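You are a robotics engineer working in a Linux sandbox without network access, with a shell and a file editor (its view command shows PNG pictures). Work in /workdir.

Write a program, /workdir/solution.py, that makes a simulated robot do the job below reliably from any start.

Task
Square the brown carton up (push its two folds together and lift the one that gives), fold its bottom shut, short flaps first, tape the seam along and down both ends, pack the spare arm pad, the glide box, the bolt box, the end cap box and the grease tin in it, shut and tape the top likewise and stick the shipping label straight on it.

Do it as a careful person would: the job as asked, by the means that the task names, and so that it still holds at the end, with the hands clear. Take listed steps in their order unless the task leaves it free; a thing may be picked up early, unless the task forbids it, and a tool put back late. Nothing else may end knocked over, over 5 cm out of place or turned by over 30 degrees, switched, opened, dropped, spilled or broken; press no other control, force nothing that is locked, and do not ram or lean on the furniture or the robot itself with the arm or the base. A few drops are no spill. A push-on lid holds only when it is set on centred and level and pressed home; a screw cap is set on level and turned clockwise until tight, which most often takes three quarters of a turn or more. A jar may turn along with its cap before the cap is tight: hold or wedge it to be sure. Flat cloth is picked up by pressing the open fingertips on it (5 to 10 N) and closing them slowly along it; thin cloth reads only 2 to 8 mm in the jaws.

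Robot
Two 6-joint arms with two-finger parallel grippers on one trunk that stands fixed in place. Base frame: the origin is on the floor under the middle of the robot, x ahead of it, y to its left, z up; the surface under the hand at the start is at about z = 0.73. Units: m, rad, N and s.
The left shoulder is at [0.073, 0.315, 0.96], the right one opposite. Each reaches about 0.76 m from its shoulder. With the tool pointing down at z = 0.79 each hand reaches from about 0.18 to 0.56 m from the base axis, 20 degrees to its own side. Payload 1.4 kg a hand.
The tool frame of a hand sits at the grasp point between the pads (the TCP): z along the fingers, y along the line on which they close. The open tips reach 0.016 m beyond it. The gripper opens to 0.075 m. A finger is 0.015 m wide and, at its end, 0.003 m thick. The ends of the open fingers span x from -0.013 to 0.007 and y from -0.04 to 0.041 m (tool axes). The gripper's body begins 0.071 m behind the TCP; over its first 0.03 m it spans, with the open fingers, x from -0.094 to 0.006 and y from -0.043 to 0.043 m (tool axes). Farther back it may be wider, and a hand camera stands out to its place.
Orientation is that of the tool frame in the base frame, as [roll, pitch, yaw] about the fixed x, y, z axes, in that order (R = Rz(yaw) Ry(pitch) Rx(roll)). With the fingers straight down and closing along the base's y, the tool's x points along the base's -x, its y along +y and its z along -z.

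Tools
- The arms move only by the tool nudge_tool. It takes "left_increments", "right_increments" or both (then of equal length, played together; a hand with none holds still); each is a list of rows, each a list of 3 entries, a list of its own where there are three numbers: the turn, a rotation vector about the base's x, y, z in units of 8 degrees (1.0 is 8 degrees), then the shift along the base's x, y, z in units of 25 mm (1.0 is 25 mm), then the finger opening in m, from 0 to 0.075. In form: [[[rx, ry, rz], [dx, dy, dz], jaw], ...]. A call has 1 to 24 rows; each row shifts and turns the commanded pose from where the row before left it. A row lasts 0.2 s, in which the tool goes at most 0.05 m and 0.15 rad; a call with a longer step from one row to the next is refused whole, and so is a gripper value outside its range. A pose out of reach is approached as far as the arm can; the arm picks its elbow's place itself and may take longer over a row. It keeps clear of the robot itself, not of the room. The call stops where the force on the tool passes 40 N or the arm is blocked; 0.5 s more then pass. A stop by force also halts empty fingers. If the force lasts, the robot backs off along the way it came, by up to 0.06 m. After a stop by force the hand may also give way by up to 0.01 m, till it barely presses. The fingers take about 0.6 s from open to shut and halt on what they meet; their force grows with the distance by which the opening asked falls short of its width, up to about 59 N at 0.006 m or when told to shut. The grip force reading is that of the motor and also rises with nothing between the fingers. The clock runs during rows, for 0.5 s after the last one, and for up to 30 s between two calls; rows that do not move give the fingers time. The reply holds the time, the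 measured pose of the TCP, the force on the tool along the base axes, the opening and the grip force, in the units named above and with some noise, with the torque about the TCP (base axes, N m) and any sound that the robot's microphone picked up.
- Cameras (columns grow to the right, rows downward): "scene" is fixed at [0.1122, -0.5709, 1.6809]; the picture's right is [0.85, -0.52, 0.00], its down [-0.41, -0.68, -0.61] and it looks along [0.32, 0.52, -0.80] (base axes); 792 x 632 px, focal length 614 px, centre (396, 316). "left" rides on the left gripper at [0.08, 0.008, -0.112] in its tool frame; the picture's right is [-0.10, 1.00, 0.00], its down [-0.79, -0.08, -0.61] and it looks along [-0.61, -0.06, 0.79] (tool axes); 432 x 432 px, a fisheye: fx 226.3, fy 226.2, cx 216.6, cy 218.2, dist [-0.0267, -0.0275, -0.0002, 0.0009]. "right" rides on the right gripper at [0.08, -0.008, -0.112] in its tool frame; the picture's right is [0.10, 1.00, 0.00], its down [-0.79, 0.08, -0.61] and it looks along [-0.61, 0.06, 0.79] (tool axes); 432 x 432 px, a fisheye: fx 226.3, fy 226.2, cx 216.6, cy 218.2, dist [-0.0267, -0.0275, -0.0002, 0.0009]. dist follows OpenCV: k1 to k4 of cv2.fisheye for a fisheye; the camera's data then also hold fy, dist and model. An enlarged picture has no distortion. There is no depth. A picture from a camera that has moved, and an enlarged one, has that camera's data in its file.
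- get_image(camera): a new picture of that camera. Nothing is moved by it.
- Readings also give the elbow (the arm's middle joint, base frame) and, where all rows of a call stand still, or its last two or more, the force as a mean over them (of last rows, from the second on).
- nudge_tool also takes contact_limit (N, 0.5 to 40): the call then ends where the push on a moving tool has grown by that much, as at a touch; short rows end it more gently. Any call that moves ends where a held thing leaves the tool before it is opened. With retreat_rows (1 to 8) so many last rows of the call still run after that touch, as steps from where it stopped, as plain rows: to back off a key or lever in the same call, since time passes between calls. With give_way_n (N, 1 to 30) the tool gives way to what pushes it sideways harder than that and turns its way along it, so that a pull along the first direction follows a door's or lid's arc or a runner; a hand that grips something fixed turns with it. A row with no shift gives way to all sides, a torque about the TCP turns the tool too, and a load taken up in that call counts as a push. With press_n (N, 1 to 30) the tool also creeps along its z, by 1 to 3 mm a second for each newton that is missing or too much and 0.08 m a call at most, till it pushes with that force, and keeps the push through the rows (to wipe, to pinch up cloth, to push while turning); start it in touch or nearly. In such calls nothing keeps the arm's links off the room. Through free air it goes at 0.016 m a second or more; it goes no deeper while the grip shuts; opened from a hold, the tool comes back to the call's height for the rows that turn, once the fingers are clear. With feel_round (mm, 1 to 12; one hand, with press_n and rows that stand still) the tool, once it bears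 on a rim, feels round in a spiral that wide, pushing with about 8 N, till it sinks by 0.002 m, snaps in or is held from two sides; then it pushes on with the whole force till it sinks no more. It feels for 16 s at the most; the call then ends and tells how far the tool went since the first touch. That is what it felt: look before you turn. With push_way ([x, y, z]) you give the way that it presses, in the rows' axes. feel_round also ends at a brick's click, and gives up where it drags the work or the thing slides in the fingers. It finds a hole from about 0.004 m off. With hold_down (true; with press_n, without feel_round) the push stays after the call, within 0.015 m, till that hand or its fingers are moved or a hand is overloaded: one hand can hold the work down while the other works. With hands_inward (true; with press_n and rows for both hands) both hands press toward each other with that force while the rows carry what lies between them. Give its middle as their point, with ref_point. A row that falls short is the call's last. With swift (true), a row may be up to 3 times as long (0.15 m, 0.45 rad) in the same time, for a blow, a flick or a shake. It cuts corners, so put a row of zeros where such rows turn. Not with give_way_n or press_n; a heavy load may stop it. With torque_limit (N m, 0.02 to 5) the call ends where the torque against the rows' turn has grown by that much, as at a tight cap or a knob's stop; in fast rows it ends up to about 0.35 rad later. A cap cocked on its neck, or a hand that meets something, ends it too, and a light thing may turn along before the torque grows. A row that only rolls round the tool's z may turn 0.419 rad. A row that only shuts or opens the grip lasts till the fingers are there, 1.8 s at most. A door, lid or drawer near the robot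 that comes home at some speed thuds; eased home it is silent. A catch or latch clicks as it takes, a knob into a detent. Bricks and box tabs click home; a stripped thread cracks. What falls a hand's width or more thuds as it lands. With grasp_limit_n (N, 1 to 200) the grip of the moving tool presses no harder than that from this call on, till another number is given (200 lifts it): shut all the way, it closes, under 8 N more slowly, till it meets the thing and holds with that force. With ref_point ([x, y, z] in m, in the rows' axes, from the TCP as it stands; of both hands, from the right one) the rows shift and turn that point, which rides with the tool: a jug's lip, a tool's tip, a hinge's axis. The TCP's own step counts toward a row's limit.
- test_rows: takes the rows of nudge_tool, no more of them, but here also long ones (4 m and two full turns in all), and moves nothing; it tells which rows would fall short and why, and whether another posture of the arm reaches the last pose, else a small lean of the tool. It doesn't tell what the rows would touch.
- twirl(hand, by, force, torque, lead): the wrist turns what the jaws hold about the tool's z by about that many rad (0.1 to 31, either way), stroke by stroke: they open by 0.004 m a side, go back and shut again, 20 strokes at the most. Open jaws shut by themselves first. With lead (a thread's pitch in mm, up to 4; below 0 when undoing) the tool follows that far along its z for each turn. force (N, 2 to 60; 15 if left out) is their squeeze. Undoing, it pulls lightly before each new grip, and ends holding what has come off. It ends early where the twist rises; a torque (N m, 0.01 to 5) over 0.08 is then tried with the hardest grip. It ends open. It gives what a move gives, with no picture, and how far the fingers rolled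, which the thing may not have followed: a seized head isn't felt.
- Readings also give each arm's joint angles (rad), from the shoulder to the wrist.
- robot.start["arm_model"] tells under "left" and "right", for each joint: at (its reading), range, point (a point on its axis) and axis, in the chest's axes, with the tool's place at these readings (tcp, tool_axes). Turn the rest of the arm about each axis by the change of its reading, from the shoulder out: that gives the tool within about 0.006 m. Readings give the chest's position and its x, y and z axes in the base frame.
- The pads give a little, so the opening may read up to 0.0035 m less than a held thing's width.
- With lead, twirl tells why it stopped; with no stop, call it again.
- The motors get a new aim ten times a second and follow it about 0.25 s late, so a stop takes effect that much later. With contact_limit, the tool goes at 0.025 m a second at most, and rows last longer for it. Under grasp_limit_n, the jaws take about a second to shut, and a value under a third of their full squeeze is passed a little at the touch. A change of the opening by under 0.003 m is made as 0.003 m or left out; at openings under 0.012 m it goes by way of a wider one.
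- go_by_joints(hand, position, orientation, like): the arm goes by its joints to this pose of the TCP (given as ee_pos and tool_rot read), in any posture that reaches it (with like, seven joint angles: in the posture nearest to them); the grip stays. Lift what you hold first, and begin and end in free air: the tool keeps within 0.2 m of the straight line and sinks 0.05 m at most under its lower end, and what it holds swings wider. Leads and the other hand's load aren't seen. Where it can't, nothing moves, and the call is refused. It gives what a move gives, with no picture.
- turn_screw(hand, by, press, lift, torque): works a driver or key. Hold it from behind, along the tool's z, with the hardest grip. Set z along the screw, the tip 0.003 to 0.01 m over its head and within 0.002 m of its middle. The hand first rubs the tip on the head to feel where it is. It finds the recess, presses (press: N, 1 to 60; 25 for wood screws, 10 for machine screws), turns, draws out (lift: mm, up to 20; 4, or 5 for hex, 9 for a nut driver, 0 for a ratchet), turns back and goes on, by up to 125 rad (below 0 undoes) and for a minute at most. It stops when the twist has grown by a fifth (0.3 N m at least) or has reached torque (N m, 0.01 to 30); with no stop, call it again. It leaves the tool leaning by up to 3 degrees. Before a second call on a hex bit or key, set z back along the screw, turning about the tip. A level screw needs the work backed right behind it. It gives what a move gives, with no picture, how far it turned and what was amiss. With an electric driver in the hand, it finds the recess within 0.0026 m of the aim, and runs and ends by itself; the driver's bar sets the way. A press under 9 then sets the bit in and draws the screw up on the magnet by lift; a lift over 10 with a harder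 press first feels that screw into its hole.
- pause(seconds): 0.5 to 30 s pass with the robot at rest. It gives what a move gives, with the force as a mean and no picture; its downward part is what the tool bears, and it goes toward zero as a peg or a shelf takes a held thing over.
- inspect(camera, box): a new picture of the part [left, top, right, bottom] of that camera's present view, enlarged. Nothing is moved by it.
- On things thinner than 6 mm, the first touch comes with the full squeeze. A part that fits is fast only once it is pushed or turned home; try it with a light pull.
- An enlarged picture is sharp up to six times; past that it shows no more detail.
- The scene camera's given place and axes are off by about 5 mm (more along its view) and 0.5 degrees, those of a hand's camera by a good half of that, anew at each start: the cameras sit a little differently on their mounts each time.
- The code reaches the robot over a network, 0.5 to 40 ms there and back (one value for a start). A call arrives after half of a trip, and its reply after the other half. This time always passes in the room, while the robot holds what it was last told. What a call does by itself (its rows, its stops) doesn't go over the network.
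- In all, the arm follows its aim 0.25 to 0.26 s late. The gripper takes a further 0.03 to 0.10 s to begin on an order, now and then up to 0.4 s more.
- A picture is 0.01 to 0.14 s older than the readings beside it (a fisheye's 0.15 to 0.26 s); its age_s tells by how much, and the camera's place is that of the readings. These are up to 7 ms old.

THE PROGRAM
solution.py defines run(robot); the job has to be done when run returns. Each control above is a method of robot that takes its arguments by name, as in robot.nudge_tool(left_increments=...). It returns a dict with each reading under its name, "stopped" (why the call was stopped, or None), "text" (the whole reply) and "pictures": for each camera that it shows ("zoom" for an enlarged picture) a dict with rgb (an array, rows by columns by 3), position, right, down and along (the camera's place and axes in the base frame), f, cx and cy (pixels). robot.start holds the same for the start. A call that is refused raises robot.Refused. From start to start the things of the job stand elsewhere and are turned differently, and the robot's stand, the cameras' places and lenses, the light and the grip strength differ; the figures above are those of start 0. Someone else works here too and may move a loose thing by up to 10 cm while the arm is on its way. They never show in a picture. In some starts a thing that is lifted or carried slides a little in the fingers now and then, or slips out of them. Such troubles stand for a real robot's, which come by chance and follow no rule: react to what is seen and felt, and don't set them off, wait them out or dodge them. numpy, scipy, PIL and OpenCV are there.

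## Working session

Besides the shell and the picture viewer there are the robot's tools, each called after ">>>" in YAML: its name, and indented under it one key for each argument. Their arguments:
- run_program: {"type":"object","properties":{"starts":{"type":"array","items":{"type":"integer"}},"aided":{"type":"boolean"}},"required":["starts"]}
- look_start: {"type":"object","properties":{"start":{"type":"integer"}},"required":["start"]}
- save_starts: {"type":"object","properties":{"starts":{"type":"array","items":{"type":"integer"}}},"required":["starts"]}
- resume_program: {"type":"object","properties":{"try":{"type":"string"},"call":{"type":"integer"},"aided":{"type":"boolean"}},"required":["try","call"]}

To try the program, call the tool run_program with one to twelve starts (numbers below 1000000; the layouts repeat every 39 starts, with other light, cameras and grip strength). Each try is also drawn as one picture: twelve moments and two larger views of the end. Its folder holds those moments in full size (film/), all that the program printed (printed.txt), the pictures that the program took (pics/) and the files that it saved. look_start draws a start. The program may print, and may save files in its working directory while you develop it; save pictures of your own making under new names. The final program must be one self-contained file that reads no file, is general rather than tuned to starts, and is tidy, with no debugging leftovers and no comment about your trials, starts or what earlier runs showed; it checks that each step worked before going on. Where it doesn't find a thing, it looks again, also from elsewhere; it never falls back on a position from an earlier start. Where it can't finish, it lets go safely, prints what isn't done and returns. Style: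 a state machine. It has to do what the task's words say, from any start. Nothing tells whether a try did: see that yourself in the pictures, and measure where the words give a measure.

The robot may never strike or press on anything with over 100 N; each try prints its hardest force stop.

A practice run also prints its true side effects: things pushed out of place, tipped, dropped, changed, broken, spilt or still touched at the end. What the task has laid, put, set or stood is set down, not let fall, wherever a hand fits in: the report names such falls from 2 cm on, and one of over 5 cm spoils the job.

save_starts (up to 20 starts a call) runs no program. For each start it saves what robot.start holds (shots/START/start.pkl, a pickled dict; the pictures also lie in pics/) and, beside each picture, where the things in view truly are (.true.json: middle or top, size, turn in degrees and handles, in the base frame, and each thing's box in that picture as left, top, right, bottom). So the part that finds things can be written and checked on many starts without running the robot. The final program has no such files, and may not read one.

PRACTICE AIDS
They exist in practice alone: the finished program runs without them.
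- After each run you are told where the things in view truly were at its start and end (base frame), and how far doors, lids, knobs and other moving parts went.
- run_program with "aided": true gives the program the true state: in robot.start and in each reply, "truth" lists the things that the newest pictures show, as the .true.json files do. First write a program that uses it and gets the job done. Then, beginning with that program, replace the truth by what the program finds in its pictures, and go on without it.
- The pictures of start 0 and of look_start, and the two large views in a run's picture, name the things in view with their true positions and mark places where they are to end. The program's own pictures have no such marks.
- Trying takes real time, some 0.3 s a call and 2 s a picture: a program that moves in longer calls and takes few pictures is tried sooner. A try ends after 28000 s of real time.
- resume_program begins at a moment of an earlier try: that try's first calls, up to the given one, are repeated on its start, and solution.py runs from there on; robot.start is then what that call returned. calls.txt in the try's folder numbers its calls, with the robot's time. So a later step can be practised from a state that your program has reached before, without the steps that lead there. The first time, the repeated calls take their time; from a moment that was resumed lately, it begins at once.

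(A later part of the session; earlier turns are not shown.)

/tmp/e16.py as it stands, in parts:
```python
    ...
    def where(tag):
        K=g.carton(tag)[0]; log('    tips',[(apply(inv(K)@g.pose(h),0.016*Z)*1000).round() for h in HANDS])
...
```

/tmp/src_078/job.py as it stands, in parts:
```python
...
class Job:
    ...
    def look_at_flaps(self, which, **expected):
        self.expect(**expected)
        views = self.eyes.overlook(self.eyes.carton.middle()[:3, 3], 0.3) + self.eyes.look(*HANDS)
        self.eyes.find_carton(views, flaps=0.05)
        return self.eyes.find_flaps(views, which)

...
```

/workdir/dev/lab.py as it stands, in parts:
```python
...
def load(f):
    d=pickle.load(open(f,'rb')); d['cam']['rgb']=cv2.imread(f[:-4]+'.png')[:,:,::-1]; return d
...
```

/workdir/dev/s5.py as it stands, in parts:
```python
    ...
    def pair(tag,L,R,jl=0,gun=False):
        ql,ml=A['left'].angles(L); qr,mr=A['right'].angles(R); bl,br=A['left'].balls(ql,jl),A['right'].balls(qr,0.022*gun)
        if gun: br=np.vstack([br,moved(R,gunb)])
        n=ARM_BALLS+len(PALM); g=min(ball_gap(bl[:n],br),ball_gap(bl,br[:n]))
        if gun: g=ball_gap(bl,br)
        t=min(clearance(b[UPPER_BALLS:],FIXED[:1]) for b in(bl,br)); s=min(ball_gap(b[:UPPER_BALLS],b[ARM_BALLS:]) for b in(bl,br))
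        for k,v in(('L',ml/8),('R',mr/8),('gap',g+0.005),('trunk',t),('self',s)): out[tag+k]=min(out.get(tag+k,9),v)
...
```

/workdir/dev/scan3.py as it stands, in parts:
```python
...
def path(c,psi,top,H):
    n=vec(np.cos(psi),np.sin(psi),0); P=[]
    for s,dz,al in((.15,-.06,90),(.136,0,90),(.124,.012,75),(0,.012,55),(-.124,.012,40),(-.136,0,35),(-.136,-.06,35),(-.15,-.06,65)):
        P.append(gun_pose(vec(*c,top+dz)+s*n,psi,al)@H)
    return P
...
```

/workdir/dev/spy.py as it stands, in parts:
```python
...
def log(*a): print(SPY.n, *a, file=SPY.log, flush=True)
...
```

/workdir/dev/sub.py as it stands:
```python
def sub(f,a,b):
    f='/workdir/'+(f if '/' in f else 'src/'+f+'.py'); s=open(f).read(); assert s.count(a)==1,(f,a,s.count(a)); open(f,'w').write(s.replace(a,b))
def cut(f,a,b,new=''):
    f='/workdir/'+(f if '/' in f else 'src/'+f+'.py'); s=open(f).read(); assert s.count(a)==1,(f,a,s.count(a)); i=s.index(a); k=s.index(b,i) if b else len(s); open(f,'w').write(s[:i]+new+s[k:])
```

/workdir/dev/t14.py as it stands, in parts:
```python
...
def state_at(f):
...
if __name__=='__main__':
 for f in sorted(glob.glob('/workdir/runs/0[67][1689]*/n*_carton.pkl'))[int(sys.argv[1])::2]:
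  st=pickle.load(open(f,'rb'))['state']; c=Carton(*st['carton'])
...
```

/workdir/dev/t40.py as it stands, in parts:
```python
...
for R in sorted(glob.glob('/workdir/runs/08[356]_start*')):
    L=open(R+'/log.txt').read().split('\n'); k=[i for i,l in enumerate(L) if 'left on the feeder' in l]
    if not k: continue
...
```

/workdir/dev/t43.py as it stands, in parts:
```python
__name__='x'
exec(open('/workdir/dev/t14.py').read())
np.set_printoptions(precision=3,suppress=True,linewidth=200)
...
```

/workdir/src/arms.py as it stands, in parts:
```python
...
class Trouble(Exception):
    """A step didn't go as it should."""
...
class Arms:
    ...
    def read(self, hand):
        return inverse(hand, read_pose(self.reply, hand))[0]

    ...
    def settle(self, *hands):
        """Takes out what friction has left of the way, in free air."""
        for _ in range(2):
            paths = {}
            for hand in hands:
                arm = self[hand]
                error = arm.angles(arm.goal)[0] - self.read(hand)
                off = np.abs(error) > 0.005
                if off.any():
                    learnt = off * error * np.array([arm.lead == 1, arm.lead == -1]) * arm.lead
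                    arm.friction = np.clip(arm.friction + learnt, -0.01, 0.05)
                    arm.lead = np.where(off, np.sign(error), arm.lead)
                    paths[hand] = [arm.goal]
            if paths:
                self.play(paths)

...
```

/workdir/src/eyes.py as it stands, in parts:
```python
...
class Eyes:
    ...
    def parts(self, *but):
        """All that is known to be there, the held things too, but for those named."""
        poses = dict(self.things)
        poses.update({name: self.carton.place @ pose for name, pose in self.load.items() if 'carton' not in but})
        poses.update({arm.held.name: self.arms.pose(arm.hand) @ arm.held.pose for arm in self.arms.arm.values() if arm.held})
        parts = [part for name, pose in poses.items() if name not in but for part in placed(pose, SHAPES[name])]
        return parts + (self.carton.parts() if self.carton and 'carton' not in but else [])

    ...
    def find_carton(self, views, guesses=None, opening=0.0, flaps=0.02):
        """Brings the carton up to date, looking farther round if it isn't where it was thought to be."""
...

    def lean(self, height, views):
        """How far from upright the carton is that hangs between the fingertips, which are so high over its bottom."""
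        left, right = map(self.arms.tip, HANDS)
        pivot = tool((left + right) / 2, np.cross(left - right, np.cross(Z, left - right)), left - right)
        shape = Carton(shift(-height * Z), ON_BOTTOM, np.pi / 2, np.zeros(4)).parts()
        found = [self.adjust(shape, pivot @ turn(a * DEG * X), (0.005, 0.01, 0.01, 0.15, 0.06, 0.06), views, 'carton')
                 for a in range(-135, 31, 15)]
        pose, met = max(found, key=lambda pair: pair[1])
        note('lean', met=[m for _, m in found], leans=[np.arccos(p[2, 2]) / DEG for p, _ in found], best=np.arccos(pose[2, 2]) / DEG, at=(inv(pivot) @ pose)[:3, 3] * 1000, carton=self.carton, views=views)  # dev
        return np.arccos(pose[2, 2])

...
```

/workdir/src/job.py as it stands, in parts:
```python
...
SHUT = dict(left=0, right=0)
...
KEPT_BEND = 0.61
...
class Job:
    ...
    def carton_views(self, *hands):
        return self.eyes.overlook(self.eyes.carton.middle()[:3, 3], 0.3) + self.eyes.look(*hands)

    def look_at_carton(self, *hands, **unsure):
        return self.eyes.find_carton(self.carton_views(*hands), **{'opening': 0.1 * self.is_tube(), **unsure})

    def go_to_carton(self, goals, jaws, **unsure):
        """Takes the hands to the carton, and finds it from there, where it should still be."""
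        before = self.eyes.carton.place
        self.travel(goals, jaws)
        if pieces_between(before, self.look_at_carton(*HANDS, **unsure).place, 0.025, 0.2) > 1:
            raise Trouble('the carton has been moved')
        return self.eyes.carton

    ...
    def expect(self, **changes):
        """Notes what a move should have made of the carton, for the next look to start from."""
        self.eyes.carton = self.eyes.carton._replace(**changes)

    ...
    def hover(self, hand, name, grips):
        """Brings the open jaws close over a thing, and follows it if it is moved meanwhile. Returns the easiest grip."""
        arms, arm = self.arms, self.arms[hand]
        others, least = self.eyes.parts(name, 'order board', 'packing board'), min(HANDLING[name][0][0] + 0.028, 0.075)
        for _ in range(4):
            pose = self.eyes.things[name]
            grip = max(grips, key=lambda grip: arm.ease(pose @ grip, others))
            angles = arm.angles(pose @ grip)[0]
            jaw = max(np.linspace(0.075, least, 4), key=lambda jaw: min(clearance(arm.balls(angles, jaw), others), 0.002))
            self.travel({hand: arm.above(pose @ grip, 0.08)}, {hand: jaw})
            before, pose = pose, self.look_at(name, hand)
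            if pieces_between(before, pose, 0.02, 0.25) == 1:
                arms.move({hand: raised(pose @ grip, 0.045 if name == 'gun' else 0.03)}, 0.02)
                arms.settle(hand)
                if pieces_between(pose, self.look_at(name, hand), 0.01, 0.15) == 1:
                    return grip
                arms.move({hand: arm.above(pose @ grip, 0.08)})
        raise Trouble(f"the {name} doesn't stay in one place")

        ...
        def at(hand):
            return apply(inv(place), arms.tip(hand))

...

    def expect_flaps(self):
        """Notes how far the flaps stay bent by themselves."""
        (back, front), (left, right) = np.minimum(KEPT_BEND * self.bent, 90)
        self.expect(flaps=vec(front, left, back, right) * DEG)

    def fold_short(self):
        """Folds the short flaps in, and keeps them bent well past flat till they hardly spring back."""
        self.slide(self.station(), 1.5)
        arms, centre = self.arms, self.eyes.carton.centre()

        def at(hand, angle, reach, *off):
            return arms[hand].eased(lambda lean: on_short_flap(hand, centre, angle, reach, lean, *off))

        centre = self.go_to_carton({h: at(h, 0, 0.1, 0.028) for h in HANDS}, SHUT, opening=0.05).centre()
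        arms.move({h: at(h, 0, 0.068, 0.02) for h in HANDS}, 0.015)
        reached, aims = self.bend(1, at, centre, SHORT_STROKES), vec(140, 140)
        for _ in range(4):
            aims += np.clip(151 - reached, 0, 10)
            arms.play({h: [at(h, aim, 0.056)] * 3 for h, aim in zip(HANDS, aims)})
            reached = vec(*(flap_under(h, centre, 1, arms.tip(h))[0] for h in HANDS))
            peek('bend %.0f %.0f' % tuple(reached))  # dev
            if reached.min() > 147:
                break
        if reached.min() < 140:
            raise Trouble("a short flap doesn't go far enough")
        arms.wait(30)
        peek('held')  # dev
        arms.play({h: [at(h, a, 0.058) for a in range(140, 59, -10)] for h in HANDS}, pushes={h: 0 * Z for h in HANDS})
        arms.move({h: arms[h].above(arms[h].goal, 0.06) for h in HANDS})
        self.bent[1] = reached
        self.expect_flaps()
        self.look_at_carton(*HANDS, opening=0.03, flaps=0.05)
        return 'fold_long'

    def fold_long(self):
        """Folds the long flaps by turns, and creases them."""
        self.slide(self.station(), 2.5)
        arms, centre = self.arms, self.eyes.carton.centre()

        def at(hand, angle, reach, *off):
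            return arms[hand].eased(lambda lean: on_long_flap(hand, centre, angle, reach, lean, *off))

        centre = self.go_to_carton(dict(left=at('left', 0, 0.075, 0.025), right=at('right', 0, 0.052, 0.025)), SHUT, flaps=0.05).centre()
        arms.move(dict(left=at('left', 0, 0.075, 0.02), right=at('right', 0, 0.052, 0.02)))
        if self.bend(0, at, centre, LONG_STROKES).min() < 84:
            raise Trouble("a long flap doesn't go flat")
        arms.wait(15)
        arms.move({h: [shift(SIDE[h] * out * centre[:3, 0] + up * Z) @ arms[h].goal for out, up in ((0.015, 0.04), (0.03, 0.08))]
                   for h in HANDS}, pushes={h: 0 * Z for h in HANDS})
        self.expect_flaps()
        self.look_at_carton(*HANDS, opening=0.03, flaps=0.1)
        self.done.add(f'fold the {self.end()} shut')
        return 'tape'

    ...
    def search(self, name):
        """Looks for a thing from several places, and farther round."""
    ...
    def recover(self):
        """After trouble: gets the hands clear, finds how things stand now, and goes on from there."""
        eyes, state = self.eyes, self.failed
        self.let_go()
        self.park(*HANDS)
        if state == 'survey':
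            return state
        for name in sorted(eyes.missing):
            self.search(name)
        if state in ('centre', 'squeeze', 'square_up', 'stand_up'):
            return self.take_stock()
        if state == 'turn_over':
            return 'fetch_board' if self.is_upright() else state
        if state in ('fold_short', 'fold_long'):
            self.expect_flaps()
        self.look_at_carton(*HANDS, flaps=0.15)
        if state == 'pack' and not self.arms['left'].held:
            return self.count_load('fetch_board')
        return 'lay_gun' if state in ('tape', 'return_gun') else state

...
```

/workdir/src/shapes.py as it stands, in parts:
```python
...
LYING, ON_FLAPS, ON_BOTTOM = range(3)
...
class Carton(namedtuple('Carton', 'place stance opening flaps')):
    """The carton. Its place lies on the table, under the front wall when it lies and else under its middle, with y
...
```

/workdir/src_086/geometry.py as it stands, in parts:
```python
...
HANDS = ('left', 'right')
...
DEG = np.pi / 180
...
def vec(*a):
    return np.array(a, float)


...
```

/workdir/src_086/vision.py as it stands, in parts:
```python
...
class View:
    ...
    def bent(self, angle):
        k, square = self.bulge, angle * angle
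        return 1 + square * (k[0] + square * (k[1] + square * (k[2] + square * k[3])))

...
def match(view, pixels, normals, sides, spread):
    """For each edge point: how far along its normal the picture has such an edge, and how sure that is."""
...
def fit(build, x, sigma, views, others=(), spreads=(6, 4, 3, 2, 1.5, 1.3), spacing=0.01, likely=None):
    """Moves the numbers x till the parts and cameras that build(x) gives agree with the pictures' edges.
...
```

```bash
cd /workdir; cat > /tmp/e.py <<'EOF'
exec(open('/workdir/dev/sub.py').read())
sub('eyes', """    def lean(self, height, views):""", '''    def find_long_flap(self, i, views):
        """Looks whether a long flap of the standing carton is clearly at another angle than it should be."""
        def carton(angle):
            return self.carton._replace(flaps=np.where(np.arange(4) == i, angle, self.carton.flaps))

        others, cameras = self.carton.parts() + self.parts('carton'), [view.pose for view in views]
        del others[3 * i + 1]
        found = [fit(lambda x: ([carton(x).parts()[3 * i + 1]], cameras), [angle], [0.1], views, others, (6, 4, 2.5))
                 for angle in (self.carton.flaps[i], *np.arange(-40, 71, 10) * DEG)]
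        angle, met = max(found, key=lambda pair: pair[1])
        note('long flap', was=self.carton.flaps[i] / DEG, got=angle / DEG, met=[found[0][1], met])  # dev
        if met > found[0][1] + 0.15:
            self.carton = carton(angle)
        return self.carton.flaps[i]

    def lean(self, height, views):''')
sub('job', '''    def expect_flaps(self):
        """Notes how far the flaps stay bent by themselves."""
        (back, front), (left, right) = np.minimum(KEPT_BEND * self.bent, 90)
        self.expect(flaps=vec(front, left, back, right) * DEG)
''', '''    def look_at_flaps(self, unsure):
        """Finds the carton with its flaps as they stay bent by themselves. Returns the long ones' angles."""
        (back, front), (left, right) = np.minimum(KEPT_BEND * self.bent, 90)
        self.expect(flaps=vec(front, left, back, right) * DEG)
        views = self.carton_views(*HANDS)
        self.eyes.find_carton(views, opening=0.03, flaps=unsure)
        angles = vec(*(self.eyes.find_long_flap(i, views) for i in (2, 0))) / DEG
        self.bent[0] = angles / KEPT_BEND
        return angles
''')
sub('job', """        for _ in range(4):
            aims += np.clip(151""", """        for _ in range(2):
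            aims += np.clip(151""")
sub('job', """        self.expect_flaps()
        self.look_at_carton(*HANDS, opening=0.03, flaps=0.05)
""", """        self.look_at_flaps(0.05)
""")
sub('job', """        self.expect_flaps()
        self.look_at_carton(*HANDS, opening=0.03, flaps=0.1)
""", """        if self.look_at_flaps(0.1).min() < 35:
            raise Trouble('a long flap got away from under the fingertips')
""")
sub('job', """        centre = self.go_to_carton(dict(left=at('left', 0, 0.075, 0.025), right=at('right', 0, 0.052, 0.025)), SHUT, flaps=0.05).centre()
""", """        back, front = np.minimum(KEPT_BEND * self.bent[0] + 3, 0)
        goals = dict(left=at('left', back, 0.075, 0.025), right=at('right', front, 0.052, 0.025))
        centre = self.go_to_carton(goals, SHUT, flaps=0.05).centre()
""")
sub('job', """        if state in ('fold_short', 'fold_long'):
            self.expect_flaps()
        self.look_at_carton(*HANDS, flaps=0.15)
""", """        if state in ('fold_short', 'fold_long'):
            self.look_at_flaps(0.15)
        self.look_at_carton(*HANDS, flaps=0.15)
""")
EOF
python3 /tmp/e.py; python3 dev/build.py; cat > dev/t50.py <<'EOF'
__name__='x'
exec(open('/workdir/dev/t14.py').read())
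def note(tag,met=None,**k): METS.append((np.round(met,2),np.round(k['got'])))
for R in sys.argv[1:]:
  R=os.path.basename(R); L=open('/workdir/runs/'+R+'/log.txt').read().split('\n'); prev=''
  for k,l in enumerate(L):
    s=re.match(r'\d+ == (\w+)',l); prev=s[1] if s else prev
    m=re.match(r'(\d+) carton met.*bot (\S+)(?: top (\S+))?',l)
    if not m or not re.search(r'== (fold_long|tape) ',L[k+1]) or not prev.startswith('fold'): continue
    f='/workdir/runs/%s/n%04d_carton.pkl'%(R,int(m[1])); j,V,st=state_at(f); d=pickle.load(open(f,'rb')); E=j.eyes; E.carton=Carton(*d['found'])
    true=[float(a.replace('?','nan')) for a in (m[3] if E.carton.stance==ON_BOTTOM and m[3] else m[2]).split('/')]
    for i in (0,2):
        METS=[]; was=E.carton.flaps[i]/DEG; got=E.find_long_flap(i,V)/DEG; (a,b),g=METS[0]
        print(R,m[1],i,'true %.0f was %.0f got %.0f'%(true[i],was,got),a,b,g,'BAD' if abs(got-true[i])>8 else 'CHANGED' if got!=was else 'close' if b>a+.07 else 'ok',flush=True)
EOF
python3 dev/t50.py runs/091_* runs/083_* > /tmp/a.txt 2>&1 & python3 dev/t50.py runs/086_* runs/085_* > /tmp/b.txt 2>&1; wait; cat /tmp/a.txt /tmp/b.txt | grep -c ' ok'; cat /tmp/a.txt /tmp/b.txt | grep -v ' ok' | cut -c1-150
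```

```text
187
091_start45 716 2 true -1 was -1 got -1 0.66 0.74 [-1.] close
091_start58 555 0 true -19 was -1 got -17 0.28 0.77 [-17.] CHANGED
091_start58 585 0 true 2 was 54 got 2 0.38 0.57 [2.] CHANGED
091_start58 585 2 true 9 was 51 got 10 0.43 0.71 [10.] CHANGED
083_start6 188 2 true -2 was -1 got -28 0.49 0.66 [-28.] BAD
086_start4 555 2 true -2 was -2 got -2 0.52 0.63 [-31.] close
086_start51 637 2 true -0 was -1 got -1 0.57 0.66 [-41.] close
086_start55 620 2 true -1 was -2 got -2 0.62 0.72 [-30.] close
086_start7 652 2 true -2 was -1 got -1 0.46 0.56 [-40.] close
```

```bash
cd /workdir; for s in 39 40 41 45 48 52 57; do echo "== $s"; grep -E "laid|taped|TROUBLE|lean met|find met.* label|leant|!.*(slid|slip|left the|thud)" runs/091_start$s/log.txt | sed -E 's/T\[.*//; s/leans \[[^]]*\]//; s/met \[[^]]{30,}\]//' | cut -c1-170; done
```

```text
== 39
310 taped near rrr seam rrrrrrrrrrr far rrrs
343 lean   best 1.72 at [ 0.7 4. -3.9] at 0.431 0.017 61 open 88 flaps 94/90/91/90 err [18.2 15.3 2.2] 9.6 tilt 1 open 88.2 bot 90/91/90/92 top 0/0/1/0
708 taped near rrr seam rrrrrrrrrrrr far rrrsrsrs
779 find met [0.78] label at 0.520 -0.480 0.817 -1 err -1.9 -0.4 -0.4 mm 0.3 deg
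800 laid met 0.35 off [ 4.1 -1.8 0.3] turn -0.69 label at 0.496 -0.037 0.838 8 err -1.1 5.3 -5.7 mm 0.5 deg
811 find met [0.59] label at 0.494 -0.045 0.837 8 err -1.6 -1.7 2.5 mm 0.1 deg
== 40
93    TROUBLE squeeze a fingertip slipped off its fold 
349 taped near rrr seam rrrrrrrrrrrr far rrrs
380 lean   best 2.52 at [-4.4 10.6 3.1] at 0.424 -0.006 59 open 88 flaps 91/90/91/90 err [10.3 12.4 -5.4] 5.9 tilt 2 open 87.7 bot 90/90/90/90 top 1/0/1/-0
748 taped near rrr seam rrrrrrrrrrrr far rrrsrs
816 find met [0.92] label at 0.532 -0.492 0.818 7 err -4.6 -1.0 0.6 mm 0.4 deg
837 laid met 0.28 off [ 5.4 -0.4 0.2] turn -0.44 label at 0.491 -0.060 0.838 6 err -0.8 5.3 -5.8 mm 0.5 deg
848 find met [0.41 0.41] label at 0.488 -0.066 0.837 6 err -1.6 0.0 1.2 mm 0.3 deg
== 41
86    TROUBLE squeeze a fingertip slipped off its fold 
147    TROUBLE squeeze stopped in row 5 (right hand): the force on the tool passed its limit at 40 N (the readings are from after the stop); the commanded pose is now the
288    ! nudge_tool {'stopped': 'stopped in row 9 (right hand): the held thing left the tool; the commanded pose is now the measured one', 'stopped in row 9 (right hand)'
289    TROUBLE tape stopped in row 9 (right hand): the held thing left the tool; the commanded pose is now the measured one 
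418 taped near rrr seam rrrrrrrrrrrr far rrrs
451 lean   best 9.89 at [ 5.6 -0. -18.1] at 0.433 -0.050 54 open 87 flaps 91/90/92/90 err [22.2 -0.6 14.9] 7.0 tilt -9 open 87.7 bot 90/95/90/90 top 2/1/-0/-0
819 taped near rrr seam rrrrrrrrrrrr far rrrsrsrs
886 find met [0.90] label at 0.531 -0.503 0.817 4 err -0.5 -0.2 0.0 mm 0.4 deg
905 laid met 0.45 off [ 0.7 -0.3 0.2] turn -0.77 label at 0.481 -0.092 0.838 6 err 1.8 2.2 -5.8 mm -0.3 deg
916 find met [0.51] label at 0.476 -0.095 0.837 5 err -0.3 -0.6 1.4 mm 0.3 deg
== 45
309 taped near rrr seam rrrrrrrrrrrr far rrs
314    TROUBLE tape the tape didn't stick all the way 
437 taped near rr seam rrrrrrrrrrrr far rrrs
470 lean   best 9.62 at [ 1.8 10. 0.3] at 0.425 0.036 63 open 89 flaps 91/90/91/90 err [14.3 -0.4 -2.2] 1.3 tilt 8 open 88.0 bot 90/90/90/93 top 1/0/-1/-0
830 taped near rrr seam rrrrrrrrrrrr far rrrsrs
897 find met [0.66] label at 0.530 -0.331 0.816 2 err -1.3 2.6 -0.6 mm 0.0 deg
918 laid met 0.28 off [ 2.9 -0.2 0.2] turn 0.10 label at 0.486 0.001 0.838 10 err 3.3 3.5 -5.8 mm 0.1 deg
929 find met [0.47] label at 0.480 -0.005 0.837 10 err -0.6 -2.0 1.0 mm 0.3 deg
== 48
311 taped near rrr seam rrrrrrrrrrrr far rrrs
344 lean   best 1.10 at [-3.4 3.9 -0.9] at 0.433 0.053 70 open 89 flaps 91/90/90/90 err [19.2 16.7 -2.6] 16.6 tilt -1 open 87.8 bot 90/90/90/90 top 0/0/0/0
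706 taped near rrr seam rrrrrrrrrrrr far rrrsrsrs
773 find met [0.94] label at 0.564 -0.394 0.819 -2 err -0.0 2.9 1.7 mm 0.9 deg
795 laid met 0.19 off [-0. -0.3 0.1] turn -0.26 label at 0.482 -0.003 0.838 11 err -0.9 5.6 -5.9 mm 0.5 deg
806 find met [0.58] label at 0.486 -0.004 0.838 12 err 5.2 5.8 1.9 mm 1.4 deg
== 52
327 taped near rrr seam rrrrrrrrrrrr far rrrs
360 lean   best 23.42 at [ 0.6 -3. 4.2] at 0.425 -0.044 52 open 88 flaps 92/90/90/90 err [14. 2.2 -7.9] 7.2 tilt -22 open 87.8 bot 90/90/90/90 top 1/-0/1/-0
724 taped near rsrrr seam rrrrrrrrrrrr far rrrsrs
787 find met [0.75] label at 0.507 -0.554 0.818 -0 err -1.1 1.2 0.6 mm 0.3 deg
808 laid met 0.24 off [ 5.1 -1.3 0.2] turn -0.77 label at 0.489 -0.100 0.838 2 err 1.8 4.9 -6.8 mm 0.8 deg
819 find met [0.25 0.25] label at 0.494 -0.107 0.838 2 err 8.6 -1.4 3.2 mm -0.1 deg
== 57
310 taped near rrr seam rrrrrrrrrrrr far rrrs
343 lean   best 29.69 at [-2.6 3.4 -3.5] at 0.421 -0.056 53 open 89 flaps 92/90/91/90 err [-4.3 9.9 -4. ] 4.9 tilt 29 open 88.3 bot 90/91/90/90 top 1/-0/1/0
676 taped near rrr seam rrrrrrrrrrrr far rrrsrsrsrsrs
743 find met [0.81] label at 0.482 -0.565 0.817 0 err -0.7 0.6 -0.4 mm 0.4 deg
764 laid met 0.31 off [ 1.9 -2.4 -0.4] turn -0.41 label at 0.486 -0.105 0.838 4 err 1.3 0.4 -9.4 mm 0.3 deg
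775 find met [0.53] label at 0.480 -0.106 0.837 4 err -0.8 -0.9 1.7 mm 0.2 deg
```

```bash
cd /workdir; for s in 57 45; do echo "== $s"; grep -B14 -E "taped" runs/091_start$s/log.txt | grep -E "roll to|taped" | sed -E 's/steer \[[^]]*\]//' | cut -c1-150 | tail -32; done; grep -A3 -B12 "rsrrr" runs/091_start52/log.txt | head -0; grep -n "roll to" runs/091_start52/log.txt | sed -n '52,62p' | sed -E 's/steer \[[^]]*\]//' | cut -c1-150
```

```text
== 57
301   roll to [131 40] off [1 1 2]  F [ 0.1 -0.2 0.1] extra 0.00 heard 
302   roll to [130 40] off [ 0 -1 7]  F [ 0.3 -3.3 -0.3] extra 0.00 heard 
303   roll to [130 40] off [-1 -3 4]  F [ 0.1 -5.7 0.2] extra 0.00 heard rip
304   roll to [130 32] off [-2 -4 -1]  F [ 0.9 -6.7 -0.8] extra 0.15 heard rip
305   roll to [130 24] off [ 0 -3 1]  F [ 0.8 -6.3 -1. ] extra -0.20 heard 
306   roll to [130 16] off [ 1 -3 1]  F [ 0.9 -6.4 -1.5] extra -0.37 heard 
307   roll to [130 8] off [ 0 -3 1]  F [ 1.1 -6.4 -1.8] extra -0.59 heard rip
308   roll to [130 0] off [ 1 -3 -1]  F [ 0.6 -5.9 -1.6] extra -0.79 heard 
309   roll to [130 0] off [ 3 -3 6]  F [ 0.4 -5.6 -1.8] extra 0.00 heard 
310   roll to [130 0] off [ 3 -3 5]  F [ 1.3 -6.2 -3.1] extra 0.00 heard snap
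310 taped near rrr seam rrrrrrrrrrrr far rrrs
668   roll to [130 40] off [-2 -1 -1]  F [-0. -3.1 0.6] extra 0.00 heard 
669   roll to [130 40] off [-2 -2 1]  F [-0.1 -5.4 1.3] extra 0.00 heard rip
670   roll to [130 32] off [-2 -3 5]  F [ 0.8 -6.6 -0.2] extra 0.32 heard 
671   roll to [130 24] off [-1 -3 2]  F [ 1.4 -7.1 -1.5] extra 0.02 heard rip
672   roll to [130 16] off [ 1 -2 3]  F [ 1.5 -6.5 -1.6] extra -0.53 heard 
673   roll to [130 8] off [ 2 -2 2]  F [ 1.1 -6. -1.4] extra -0.79 heard rip
674   roll to [130 0] off [ 1 -2 2]  F [ 1.5 -6.4 -2. ] extra -0.76 heard 
675   roll to [130 0] off [ 2 -3 2]  F [ 0.9 -5.8 -1.9] extra 0.00 heard snap, rip, snap, rip
676   roll to [130 0] off [ 2 -2 2]  F [ 0.6 -5.5 -1.7] extra 0.00 heard snap, rip, snap, rip, snap
676 taped near rrr seam rrrrrrrrrrrr far rrrsrsrsrsrs
== 45
300   roll to [139 41] off [ 1 -1 0]  F [-0.5 0.3 0.7] extra 0.00 heard 
301   roll to [131 40] off [0 0 0]  F [-0.1 -0.2 0. ] extra 0.00 heard 
302   roll to [130 40] off [ 0 -2 1]  F [ 0. -3.3 -0.5] extra 0.00 heard 
303   roll to [130 40] off [-6 -9 3]  F [-0.2 -5.3 -0.4] extra 0.00 heard rip
304   roll to [130 32] off [ -8 -14 4]  F [ 0.8 -5.7 -0.6] extra 0.36 heard 
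305   roll to [130 24] off [ -8 -19 2]  F [ 1.2 -5.7 -0.7] extra 0.49 heard rip
306   roll to [130 16] off [-10 -26 2]  F [ 1.4 -5.3 -0.7] extra 0.65 heard 
307   roll to [130 8] off [ -9 -31 4]  F [ 1.7 -5.6 -1. ] extra 0.97 heard 
308   roll to [130 0] off [ -8 -36 4]  F [ 2.1 -5.8 -1.3] extra 1.15 heard 
309   roll to [130 0] off [ -4 -37 -5]  F [ 2.6 -4.4 -2.9] extra 0.00 heard snap
309 taped near rrr seam rrrrrrrrrrrr far rrs
428   roll to [131 40] off [5 4 2]  F [ 1.4 -1.5 -0.9] extra 0.00 heard 
429   roll to [130 40] off [ 1 -3 3]  F [ 1.3 -4. -1.1] extra 0.00 heard 
430   roll to [130 40] off [-2 -5 3]  F [-0.7 -4.9 0.4] extra 0.00 heard rip
431   roll to [130 32] off [-2 -6 3]  F [ 0.3 -6.4 -0.9] extra 0.55 heard 
432   roll to [130 24] off [-2 -5 5]  F [ 2. -7.4 -2.2] extra 0.35 heard rip
433   roll to [130 16] off [-2 -5 2]  F [ 2.5 -7. -2.3] extra -0.34 heard 
434   roll to [130 8] off [ 0 -5 0]  F [ 2.3 -6.6 -2.6] extra -0.82 heard rip
435   roll to [130 0] off [ 1 -5 0]  F [ 1.7 -6. -2.4] extra -1.00 heard 
436   roll to [130 0] off [ 4 -5 2]  F [ 1.3 -5.9 -2.7] extra 0.00 heard 
437   roll to [130 0] off [ 4 -5 3]  F [ 2. -6.2 -3.7] extra 0.00 heard snap
437 taped near rr seam rrrrrrrrrrrr far rrrs
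822   roll to [130 40] off [ 3 -1 1]  F [-0.9 -2.3 0.9] extra 0.00 heard 
823   roll to [130 40] off [-1 -3 2]  F [-1.4 -4.6 1.1] extra 0.00 heard rip
824   roll to [130 32] off [-1 -4 4]  F [-0.4 -6.2 -0.2] extra 0.71 heard 
825   roll to [130 24] off [-2 -4 3]  F [ 1. -7. -1.2] extra 0.62 heard rip
826   roll to [130 16] off [ 0 -3 1]  F [ 0.9 -6.6 -1.4] extra 0.11 heard 
827   roll to [130 8] off [ 0 -3 1]  F [ 0.6 -6. -1. ] extra -0.17 heard rip
828   roll to [130 0] off [ 1 -4 1]  F [ 0.3 -5.8 -0.9] extra -0.16 heard snap, rip
829   roll to [130 0] off [ 2 -3 2]  F [ 0.6 -5.3 -1.2] extra 0.00 heard 
830   roll to [130 0] off [ 1 -3 2]  F [ 1.2 -5.7 -2.2] extra 0.00 heard snap
830 taped near rrr seam rrrrrrrrrrrr far rrrsrs
301:669   roll to [-136 3] off [ 0 3 -1]  F [-0.3 5.8 -0.5] extra 0.00 heard rip, snap, rip
302:670   roll to [-136 12] off [-1 4 -2]  F [-0.3 5.9 -0.2] extra 0.10 heard 
304:671   roll to [-136 21] off [-1 4 -1]  F [-0.1 5.9 -0.4] extra 0.17 heard rip
305:672   roll to [-136 30] off [-1 4 -1]  F [ 0.2 6. -0.4] extra 0.20 heard 
307:673   roll to [-136 37] off [-1 4 -2]  F [ 0.2 6. -0.6] extra 0.21 heard rip
308:674   roll to [-136 42] off [-1 4 0]  F [ 0.6 6. -0.9] extra 0.20 heard 
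309:675   roll to [-138 43] off [-2 -1 0]  F [ 0.5 0.2 -0.3] extra 0.00 heard 
310:676   roll to [-138 67] off [4 1 5]  F [-0.3 -0. -0.5] extra 0.00 heard 
311:677   roll to [-127 72] off [2 4 3]  F [-0. -0.3 -0.2] extra 0.00 heard 
312:678   roll to [-112 70] off [0 2 1]  F [ 0.1 -0.3 -0.1] extra 0.00 heard 
313:679   roll to [-112 67] off [-4 3 -3]  F [ 0.6 -0.2 -4.1] extra 0.00 heard 
```

```bash
cd /workdir; for r in runs/091_start* runs/086_start*; do echo -n "$(basename $r): "; awk '/taped near/{f=1; printf "[%s] ", $NF; next} /== /{f=0} f&&/heard/{sub(/.*heard/,""); printf "AFTER%s ", $0}' $r/log.txt; echo; done; python3 - <<'EOF'
import cv2
a=cv2.imread('/workdir/runs/091_start57/film.png'); print(a.shape)
EOF
ls runs/091_start57/film
```

```text
091_start39: [rrrs] [rrrsrsrs] 
091_start40: [rrrs] [rrrsrs] 
091_start41: [rrrs] [rrrsrsrs] 
091_start45: [rrs] [rrrs] [rrrsrs] 
091_start48: [rrrs] [rrrsrsrs] 
091_start52: [rrrs] [rrrsrs] 
091_start57: [rrrs] [rrrsrsrsrsrs] 
091_start58: [rrrs] [rs] [rs] [rs] [rs] 
086_start11: 
086_start4: 
086_start42: 
086_start49: 
086_start51: 
086_start55: 
086_start7: 
086_start8: 
(1000, 1280, 3)
00_0s.png
01_52s.png
02_75s.png
03_115s.png
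04_167s.png
05_237s.png
06_335s.png
07_460s.png
08_636s.png
09_830s.png
10_920s.png
11_1075s.png
```

View /workdir/runs/091_start57/film.png

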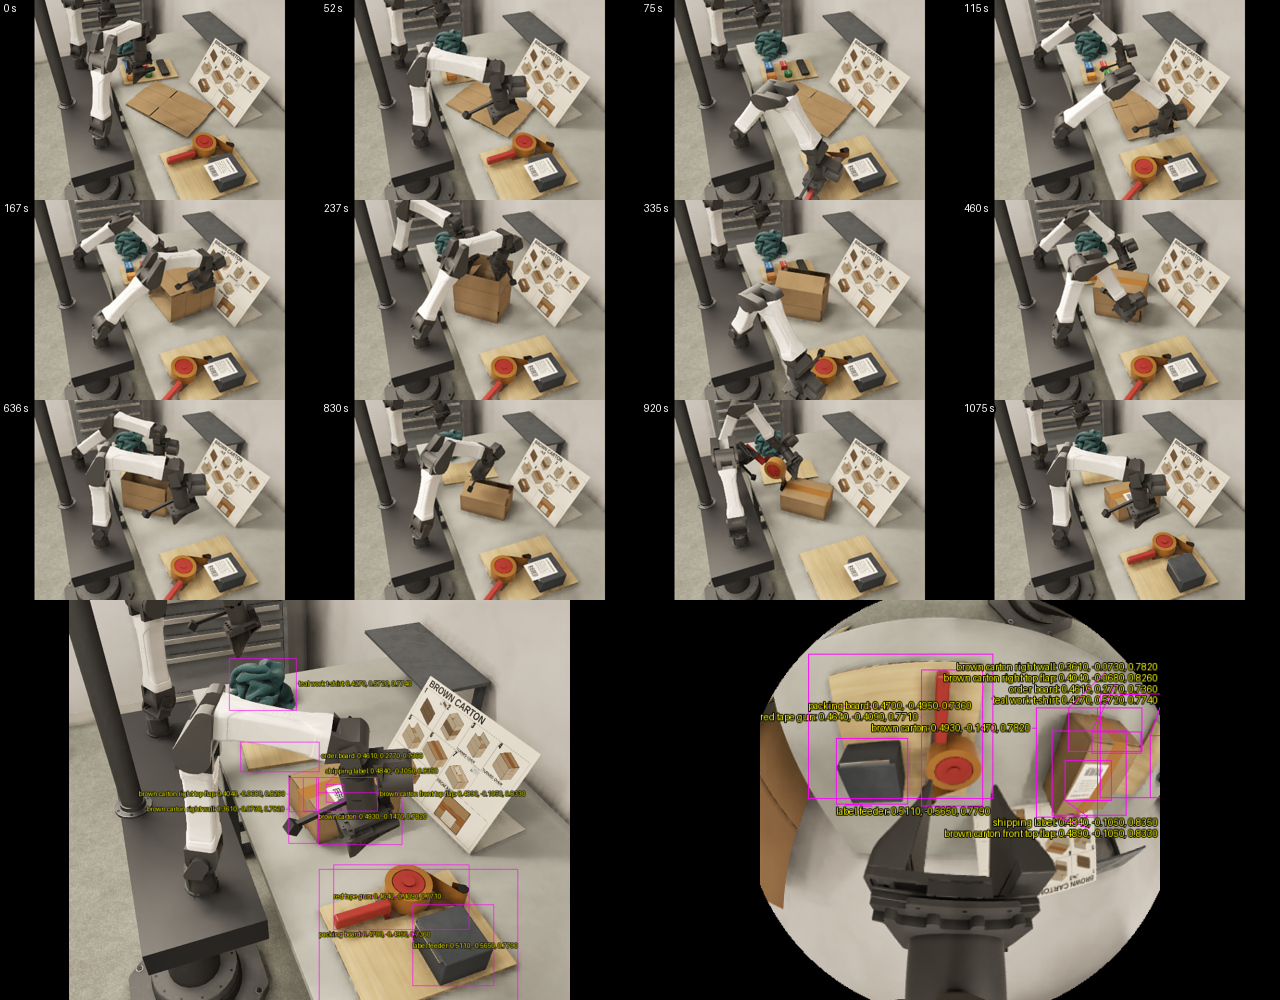

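```bash
cd /workdir; dev/g 091_start41 '== centre' 175 | sed -E 's/ bot [^ ]+//; s/ top [^ ]+//' | awk '/== square_up/{exit} {print}'; echo; dev/g 091_start40 '== squeeze' 175 | sed -E 's/ bot [^ ]+//; s/ top [^ ]+//' | awk '/== recover/{exit} {print}'
```

```text
49 == centre t=77
52 carton met [0.86] at 0.415 0.022 8 open 2 flaps 0/0/-0/0 err [-0.1 1.5 -0. ] 0.1 tilt -0 open 2.0
56 carton met [0.69] at 0.417 0.021 7 open 2 flaps 0/0/-0/0 err [ 1. 0.6 -0. ] -0.3 tilt 0 open 2.0
68 carton met [0.52] at 0.533 0.027 1 open 2 flaps 0/0/-0/0 err [-0.1 1.4 -0. ] 0.1 tilt 0 open 2.0
68 == squeeze t=97
72 carton met [0.55] at 0.536 0.027 0 open 2 flaps 0/0/-0/0 err [ 1.9 1. -0. ] -0.7 tilt -0 open 2.0
79 clamp left [-24.3 128.1 0.1] right [ -24.9 -285.2 12.7] floor 1.35 over 11.31 span 413.27
81    f4 nearer 2.0 T[0.535 -0.055 0.737] a[1.00 0.01 0.00] b0 tilt 0 open 2.0 F [ 0 -4 -4] [1 4 0]
83    f7 nearer 2.3 T[0.535 -0.054 0.737] a[1.00 0.01 0.00] b0 tilt 0 open 2.0 F [ 0 -7 -4] [0 7 0]
85    f7 nearer 64.7 T[0.536 -0.076 0.737] a[1.00 0.07 0.00] b4 tilt 0 open 2.0 F [ 0 -2 -2] [ 1 -1 2]
86    TROUBLE squeeze a fingertip slipped off its fold T[0.536 -0.076 0.737] a[1.00 0.07 0.00] b4 tilt 0 open 2.0 F [ 0 -2 -2] [ 1 -1 2]
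86 == recover t=114
95 carton met [0.73 0.72 0.34 0.24 0.25] at 0.530 0.006 5 open -0 flaps 0/0/-0/0 err [-0.2 7.3 -3.1] 0.1 tilt -0 open 2.0
95 == centre t=126
98 carton met [0.73] at 0.531 0.005 5 open -0 flaps -0/0/-0/0 err [ 0.1 6.4 -3.1] 0.1 tilt -0 open 2.0
102 carton met [0.56] at 0.533 0.001 4 open -0 flaps -0/0/-0/0 err [ 1.6 1.8 -3.1] -0.3 tilt 0 open 2.0
111 carton met [0.43 0.43] at 0.546 0.029 5 open -0 flaps -0/-0/-0/0 err [ 0.1 1.9 -3.1] -0.0 tilt 0 open 2.0
111 == squeeze t=143
115 carton met [0.35 0.35] at 0.549 0.028 4 open -0 flaps -0/-0/-1/0 err [ 2. 0.7 -3.1] -0.4 tilt -0 open 2.0
122 clamp left [-26.1 127.5 -0.1] right [ -24.7 -282.9 10.6] floor -0.82 over 11.40 span 410.40
124    f4 nearer 0.0 T[0.554 -0.051 0.737] a[1.00 0.08 0.00] b4 tilt 0 open 2.0 F [ 1 -5 -4] [0 4 0]
126    f7 nearer 0.5 T[0.554 -0.051 0.737] a[1.00 0.08 0.00] b4 tilt 0 open 2.0 F [ 1 -8 -5] [0 7 0]
128    f7 nearer 0.5 T[0.557 -0.049 0.750] a[1.00 0.10 -0.00] b6 tilt -4 open 2.0 F [ 1 -8 -5] [-1 7 -2]
130    f10 nearer 1.6 T[0.557 -0.049 0.751] a[1.00 0.10 0.00] b6 tilt -2 open 6.1 F [ 1 -11 -5] [-1 10 -2]
132    f13 nearer 2.9 T[0.557 -0.048 0.751] a[1.00 0.10 0.00] b6 tilt 0 open 11.6 F [ 1 -14 -5] [-1 13 -2]
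134    f16 nearer 3.1 T[0.557 -0.048 0.751] a[1.00 0.10 0.00] b6 tilt 0 open 11.6 F [ 2 -17 -5] [-1 16 -2]
136    f19 nearer 4.0 T[0.557 -0.048 0.753] a[1.00 0.10 -0.00] b6 tilt 0 open 13.3 F [ 2 -21 -6] [-2 19 -2]
138    f23 nearer 4.7 T[0.558 -0.047 0.756] a[0.99 0.10 -0.00] b6 tilt 0 open 15.3 F [ 2 -24 -6] [-2 22 -3]
142    gave nearer 21.1 T[0.557 -0.032 0.788] a[0.99 0.10 0.00] b6 tilt -0 open 39.1 F [ 1 -8 -5] [-1 6 -3]
145    upright T[0.549 0.025 0.819] a[1.00 0.08 -0.01] b4 tilt 0 open 86.3 F [ 0 -3 -5] [ 1 2 -2]
146    ! nudge_tool {'stopped': 'stopped in row 5 (right hand): the force on the tool passed its limit at 40 N (the readings are from after the stop); the commanded pose is no
147    TROUBLE squeeze stopped in row 5 (right hand): the force on the tool passed its limit at 40 N (the readings are from after the stop); the commanded pose is now the meas
147 == recover t=181
160 carton met [0.86 0.86 0.44 0.26 0.27] at 0.526 -0.008 5 open 22 flaps -0/-0/-1/0 err [ 0.6 0.1 -0.7] -0.1 tilt 0 open 22.3

71 == squeeze t=100
75 carton met [0.54] at 0.549 0.060 -5 open 2 flaps 0/0/0/0 err [ 2.8 2.1 -0.1] -0.6 tilt -0 open 2.0
82 clamp left [-36.2 128.8 -1.8] right [ -29.9 -285.4 5.7] floor -0.19 over 5.87 span 414.20
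84 clamp left [-36.2 128.8 -1.8] right [ -26. -285.3 12.8] floor -0.19 over 12.98 span 414.07
86 clamp left [-36.2 128.8 -1.8] right [ -23.9 -285.2 12.4] floor -0.19 over 12.58 span 414.03
88 clamp left [-36.2 128.8 -1.8] right [ -23.4 -285.4 12.2] floor -0.19 over 12.38 span 414.16
90 clamp left [-36.2 128.7 -1.8] right [ -20.2 -283.8 13. ] floor -0.19 over 13.18 span 412.47
92    f4 nearer 17.3 T[0.540 -0.021 0.737] a[1.00 -0.08 -0.00] b-4 tilt -0 open 2.0 F [ 1 -4 -4] [0 1 1]
93    TROUBLE squeeze a fingertip slipped off its fold T[0.540 -0.021 0.737] a[1.00 -0.08 -0.00] b-4 tilt -0 open 2.0 F [ 1 -4 -4] [0 1 1]
```

```bash
cd /workdir; grep -E "^ ?14[4-7] " runs/091_start41/calls.txt | cut -c1-400; grep -E "^14[5-7] " runs/091_start41/log.txt | cut -c1-900; ls runs/091_start41/film; grep -h "passed its limit" runs/08*/log.txt runs/079*/log.txt | grep TROUBLE | cut -c1-110
```

```text
144 179.8 s nudge_tool
145 179.8 s inspect
146 181.2 s nudge_tool
147 181.3 s inspect
145    upright T[0.549 0.025 0.819] a[1.00 0.08 -0.01] b4 tilt 0 open 86.3 bot 0/0/0/-0 top 0/0/0/? F [ 0 -3 -5] [ 1 2 -2]
146    ! nudge_tool {'stopped': 'stopped in row 5 (right hand): the force on the tool passed its limit at 40 N (the readings are from after the stop); the commanded pose is now the measured 
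147    TROUBLE squeeze stopped in row 5 (right hand): the force on the tool passed its limit at 40 N (the readings are from after the stop); the commanded pose is now the measured one T[0.550 0.003 0.815] a[1.00 0.08 -0.01] b5 tilt -0 open 70.4 bot 0/0/0/-0 top 0/0/0/? F [0 0 0] [0 0 0]
147 == recover t=181
00_0s.png
01_51s.png
02_87s.png
03_126s.png
04_180s.png
05_264s.png
06_443s.png
07_610s.png
08_796s.png
09_930s.png
10_1095s.png
11_1278s.png
380    TROUBLE pack stopped in row 4 (left hand): the force on the tool passed its limit at 48 N (the readings
424    TROUBLE pack stopped in row 6 (left hand): the force on the tool passed its limit at 45 N (the readings
442    TROUBLE pack stopped in row 6 (left hand): the force on the tool passed its limit at 45 N (the readings
169    TROUBLE squeeze stopped in row 3 (right hand): the force on the tool passed its limit at 40 N (the read
```

```bash
cd /workdir; dev/pc 091_start41 640 2 145 147; grep -l "TROUBLE squeeze stopped" runs/*/log.txt; for r in runs/091_start* runs/086_start* runs/085_start* runs/083_start*; do echo -n "$(basename $r): "; awk '/== squeeze/{f=1} /== square_up/{f=0} f&&/clamp/{printf "%.1f ", $(NF-2)} f&&/TROUBLE/{printf "<%s %s %s %s after %s> ", $4,$5,$6,$7,last} f&&/nearer/{last=$2"="$4} f&&/upright/{printf "OK"}' $r/log.txt; echo; done | cut -c1-200
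```

```text
runs/085_start12/log.txt
runs/091_start41/log.txt
091_start39: 19.8 7.7 9.1 9.8 OK
091_start40: 5.9 13.0 12.6 12.4 13.2 <a fingertip slipped off after f4=17.3> 5.9 7.5 12.7 13.2 11.6 OK
091_start41: 11.3 <a fingertip slipped off after f7=64.7> 11.4 OK<stopped in row 5 after gave=21.1> 
091_start45: 19.4 12.1 10.7 OK
091_start48: 7.4 8.5 8.7 13.2 14.0 OK
091_start52: 12.4 12.7 9.9 OK
091_start57: 7.8 9.0 10.9 OK
091_start58: 11.0 OK
086_start11: 5.6 9.6 OK
086_start4: 7.4 10.4 OK
086_start42: 5.8 10.3 OK
086_start49: 8.0 11.7 OK
086_start51: 9.9 <a fingertip slipped off after f4=20.1> 7.7 11.9 12.2 11.1 OK
086_start55: 7.1 9.4 OK
086_start7: 10.7 OK
086_start8: 7.4 11.7 OK
085_start11: 4.9 9.7 OK
085_start12: 8.7 10.4 <the carton didn't give after gave=3.2> 6.0 8.9 10.6 OK<stopped in row 3 after gave=20.0> 
085_start14: 8.5 9.8 <the carton didn't give after gave=4.8> 3.8 9.2 13.1 9.6 OK
085_start17: 10.9 OK
085_start3: 7.0 10.3 OK
085_start4: 8.2 10.3 OK
085_start5: 11.2 OK
085_start8: 9.6 <the carton didn't give after gave=4.2> 9.8 OK
083_start12: 6.5 11.1 OK
083_start15: 11.8 OK
083_start19: 19.7 10.6 OK
083_start6: 17.6 13.1 10.6 OK
083_start7: 9.7 OK
083_start9: 9.9 OK
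```

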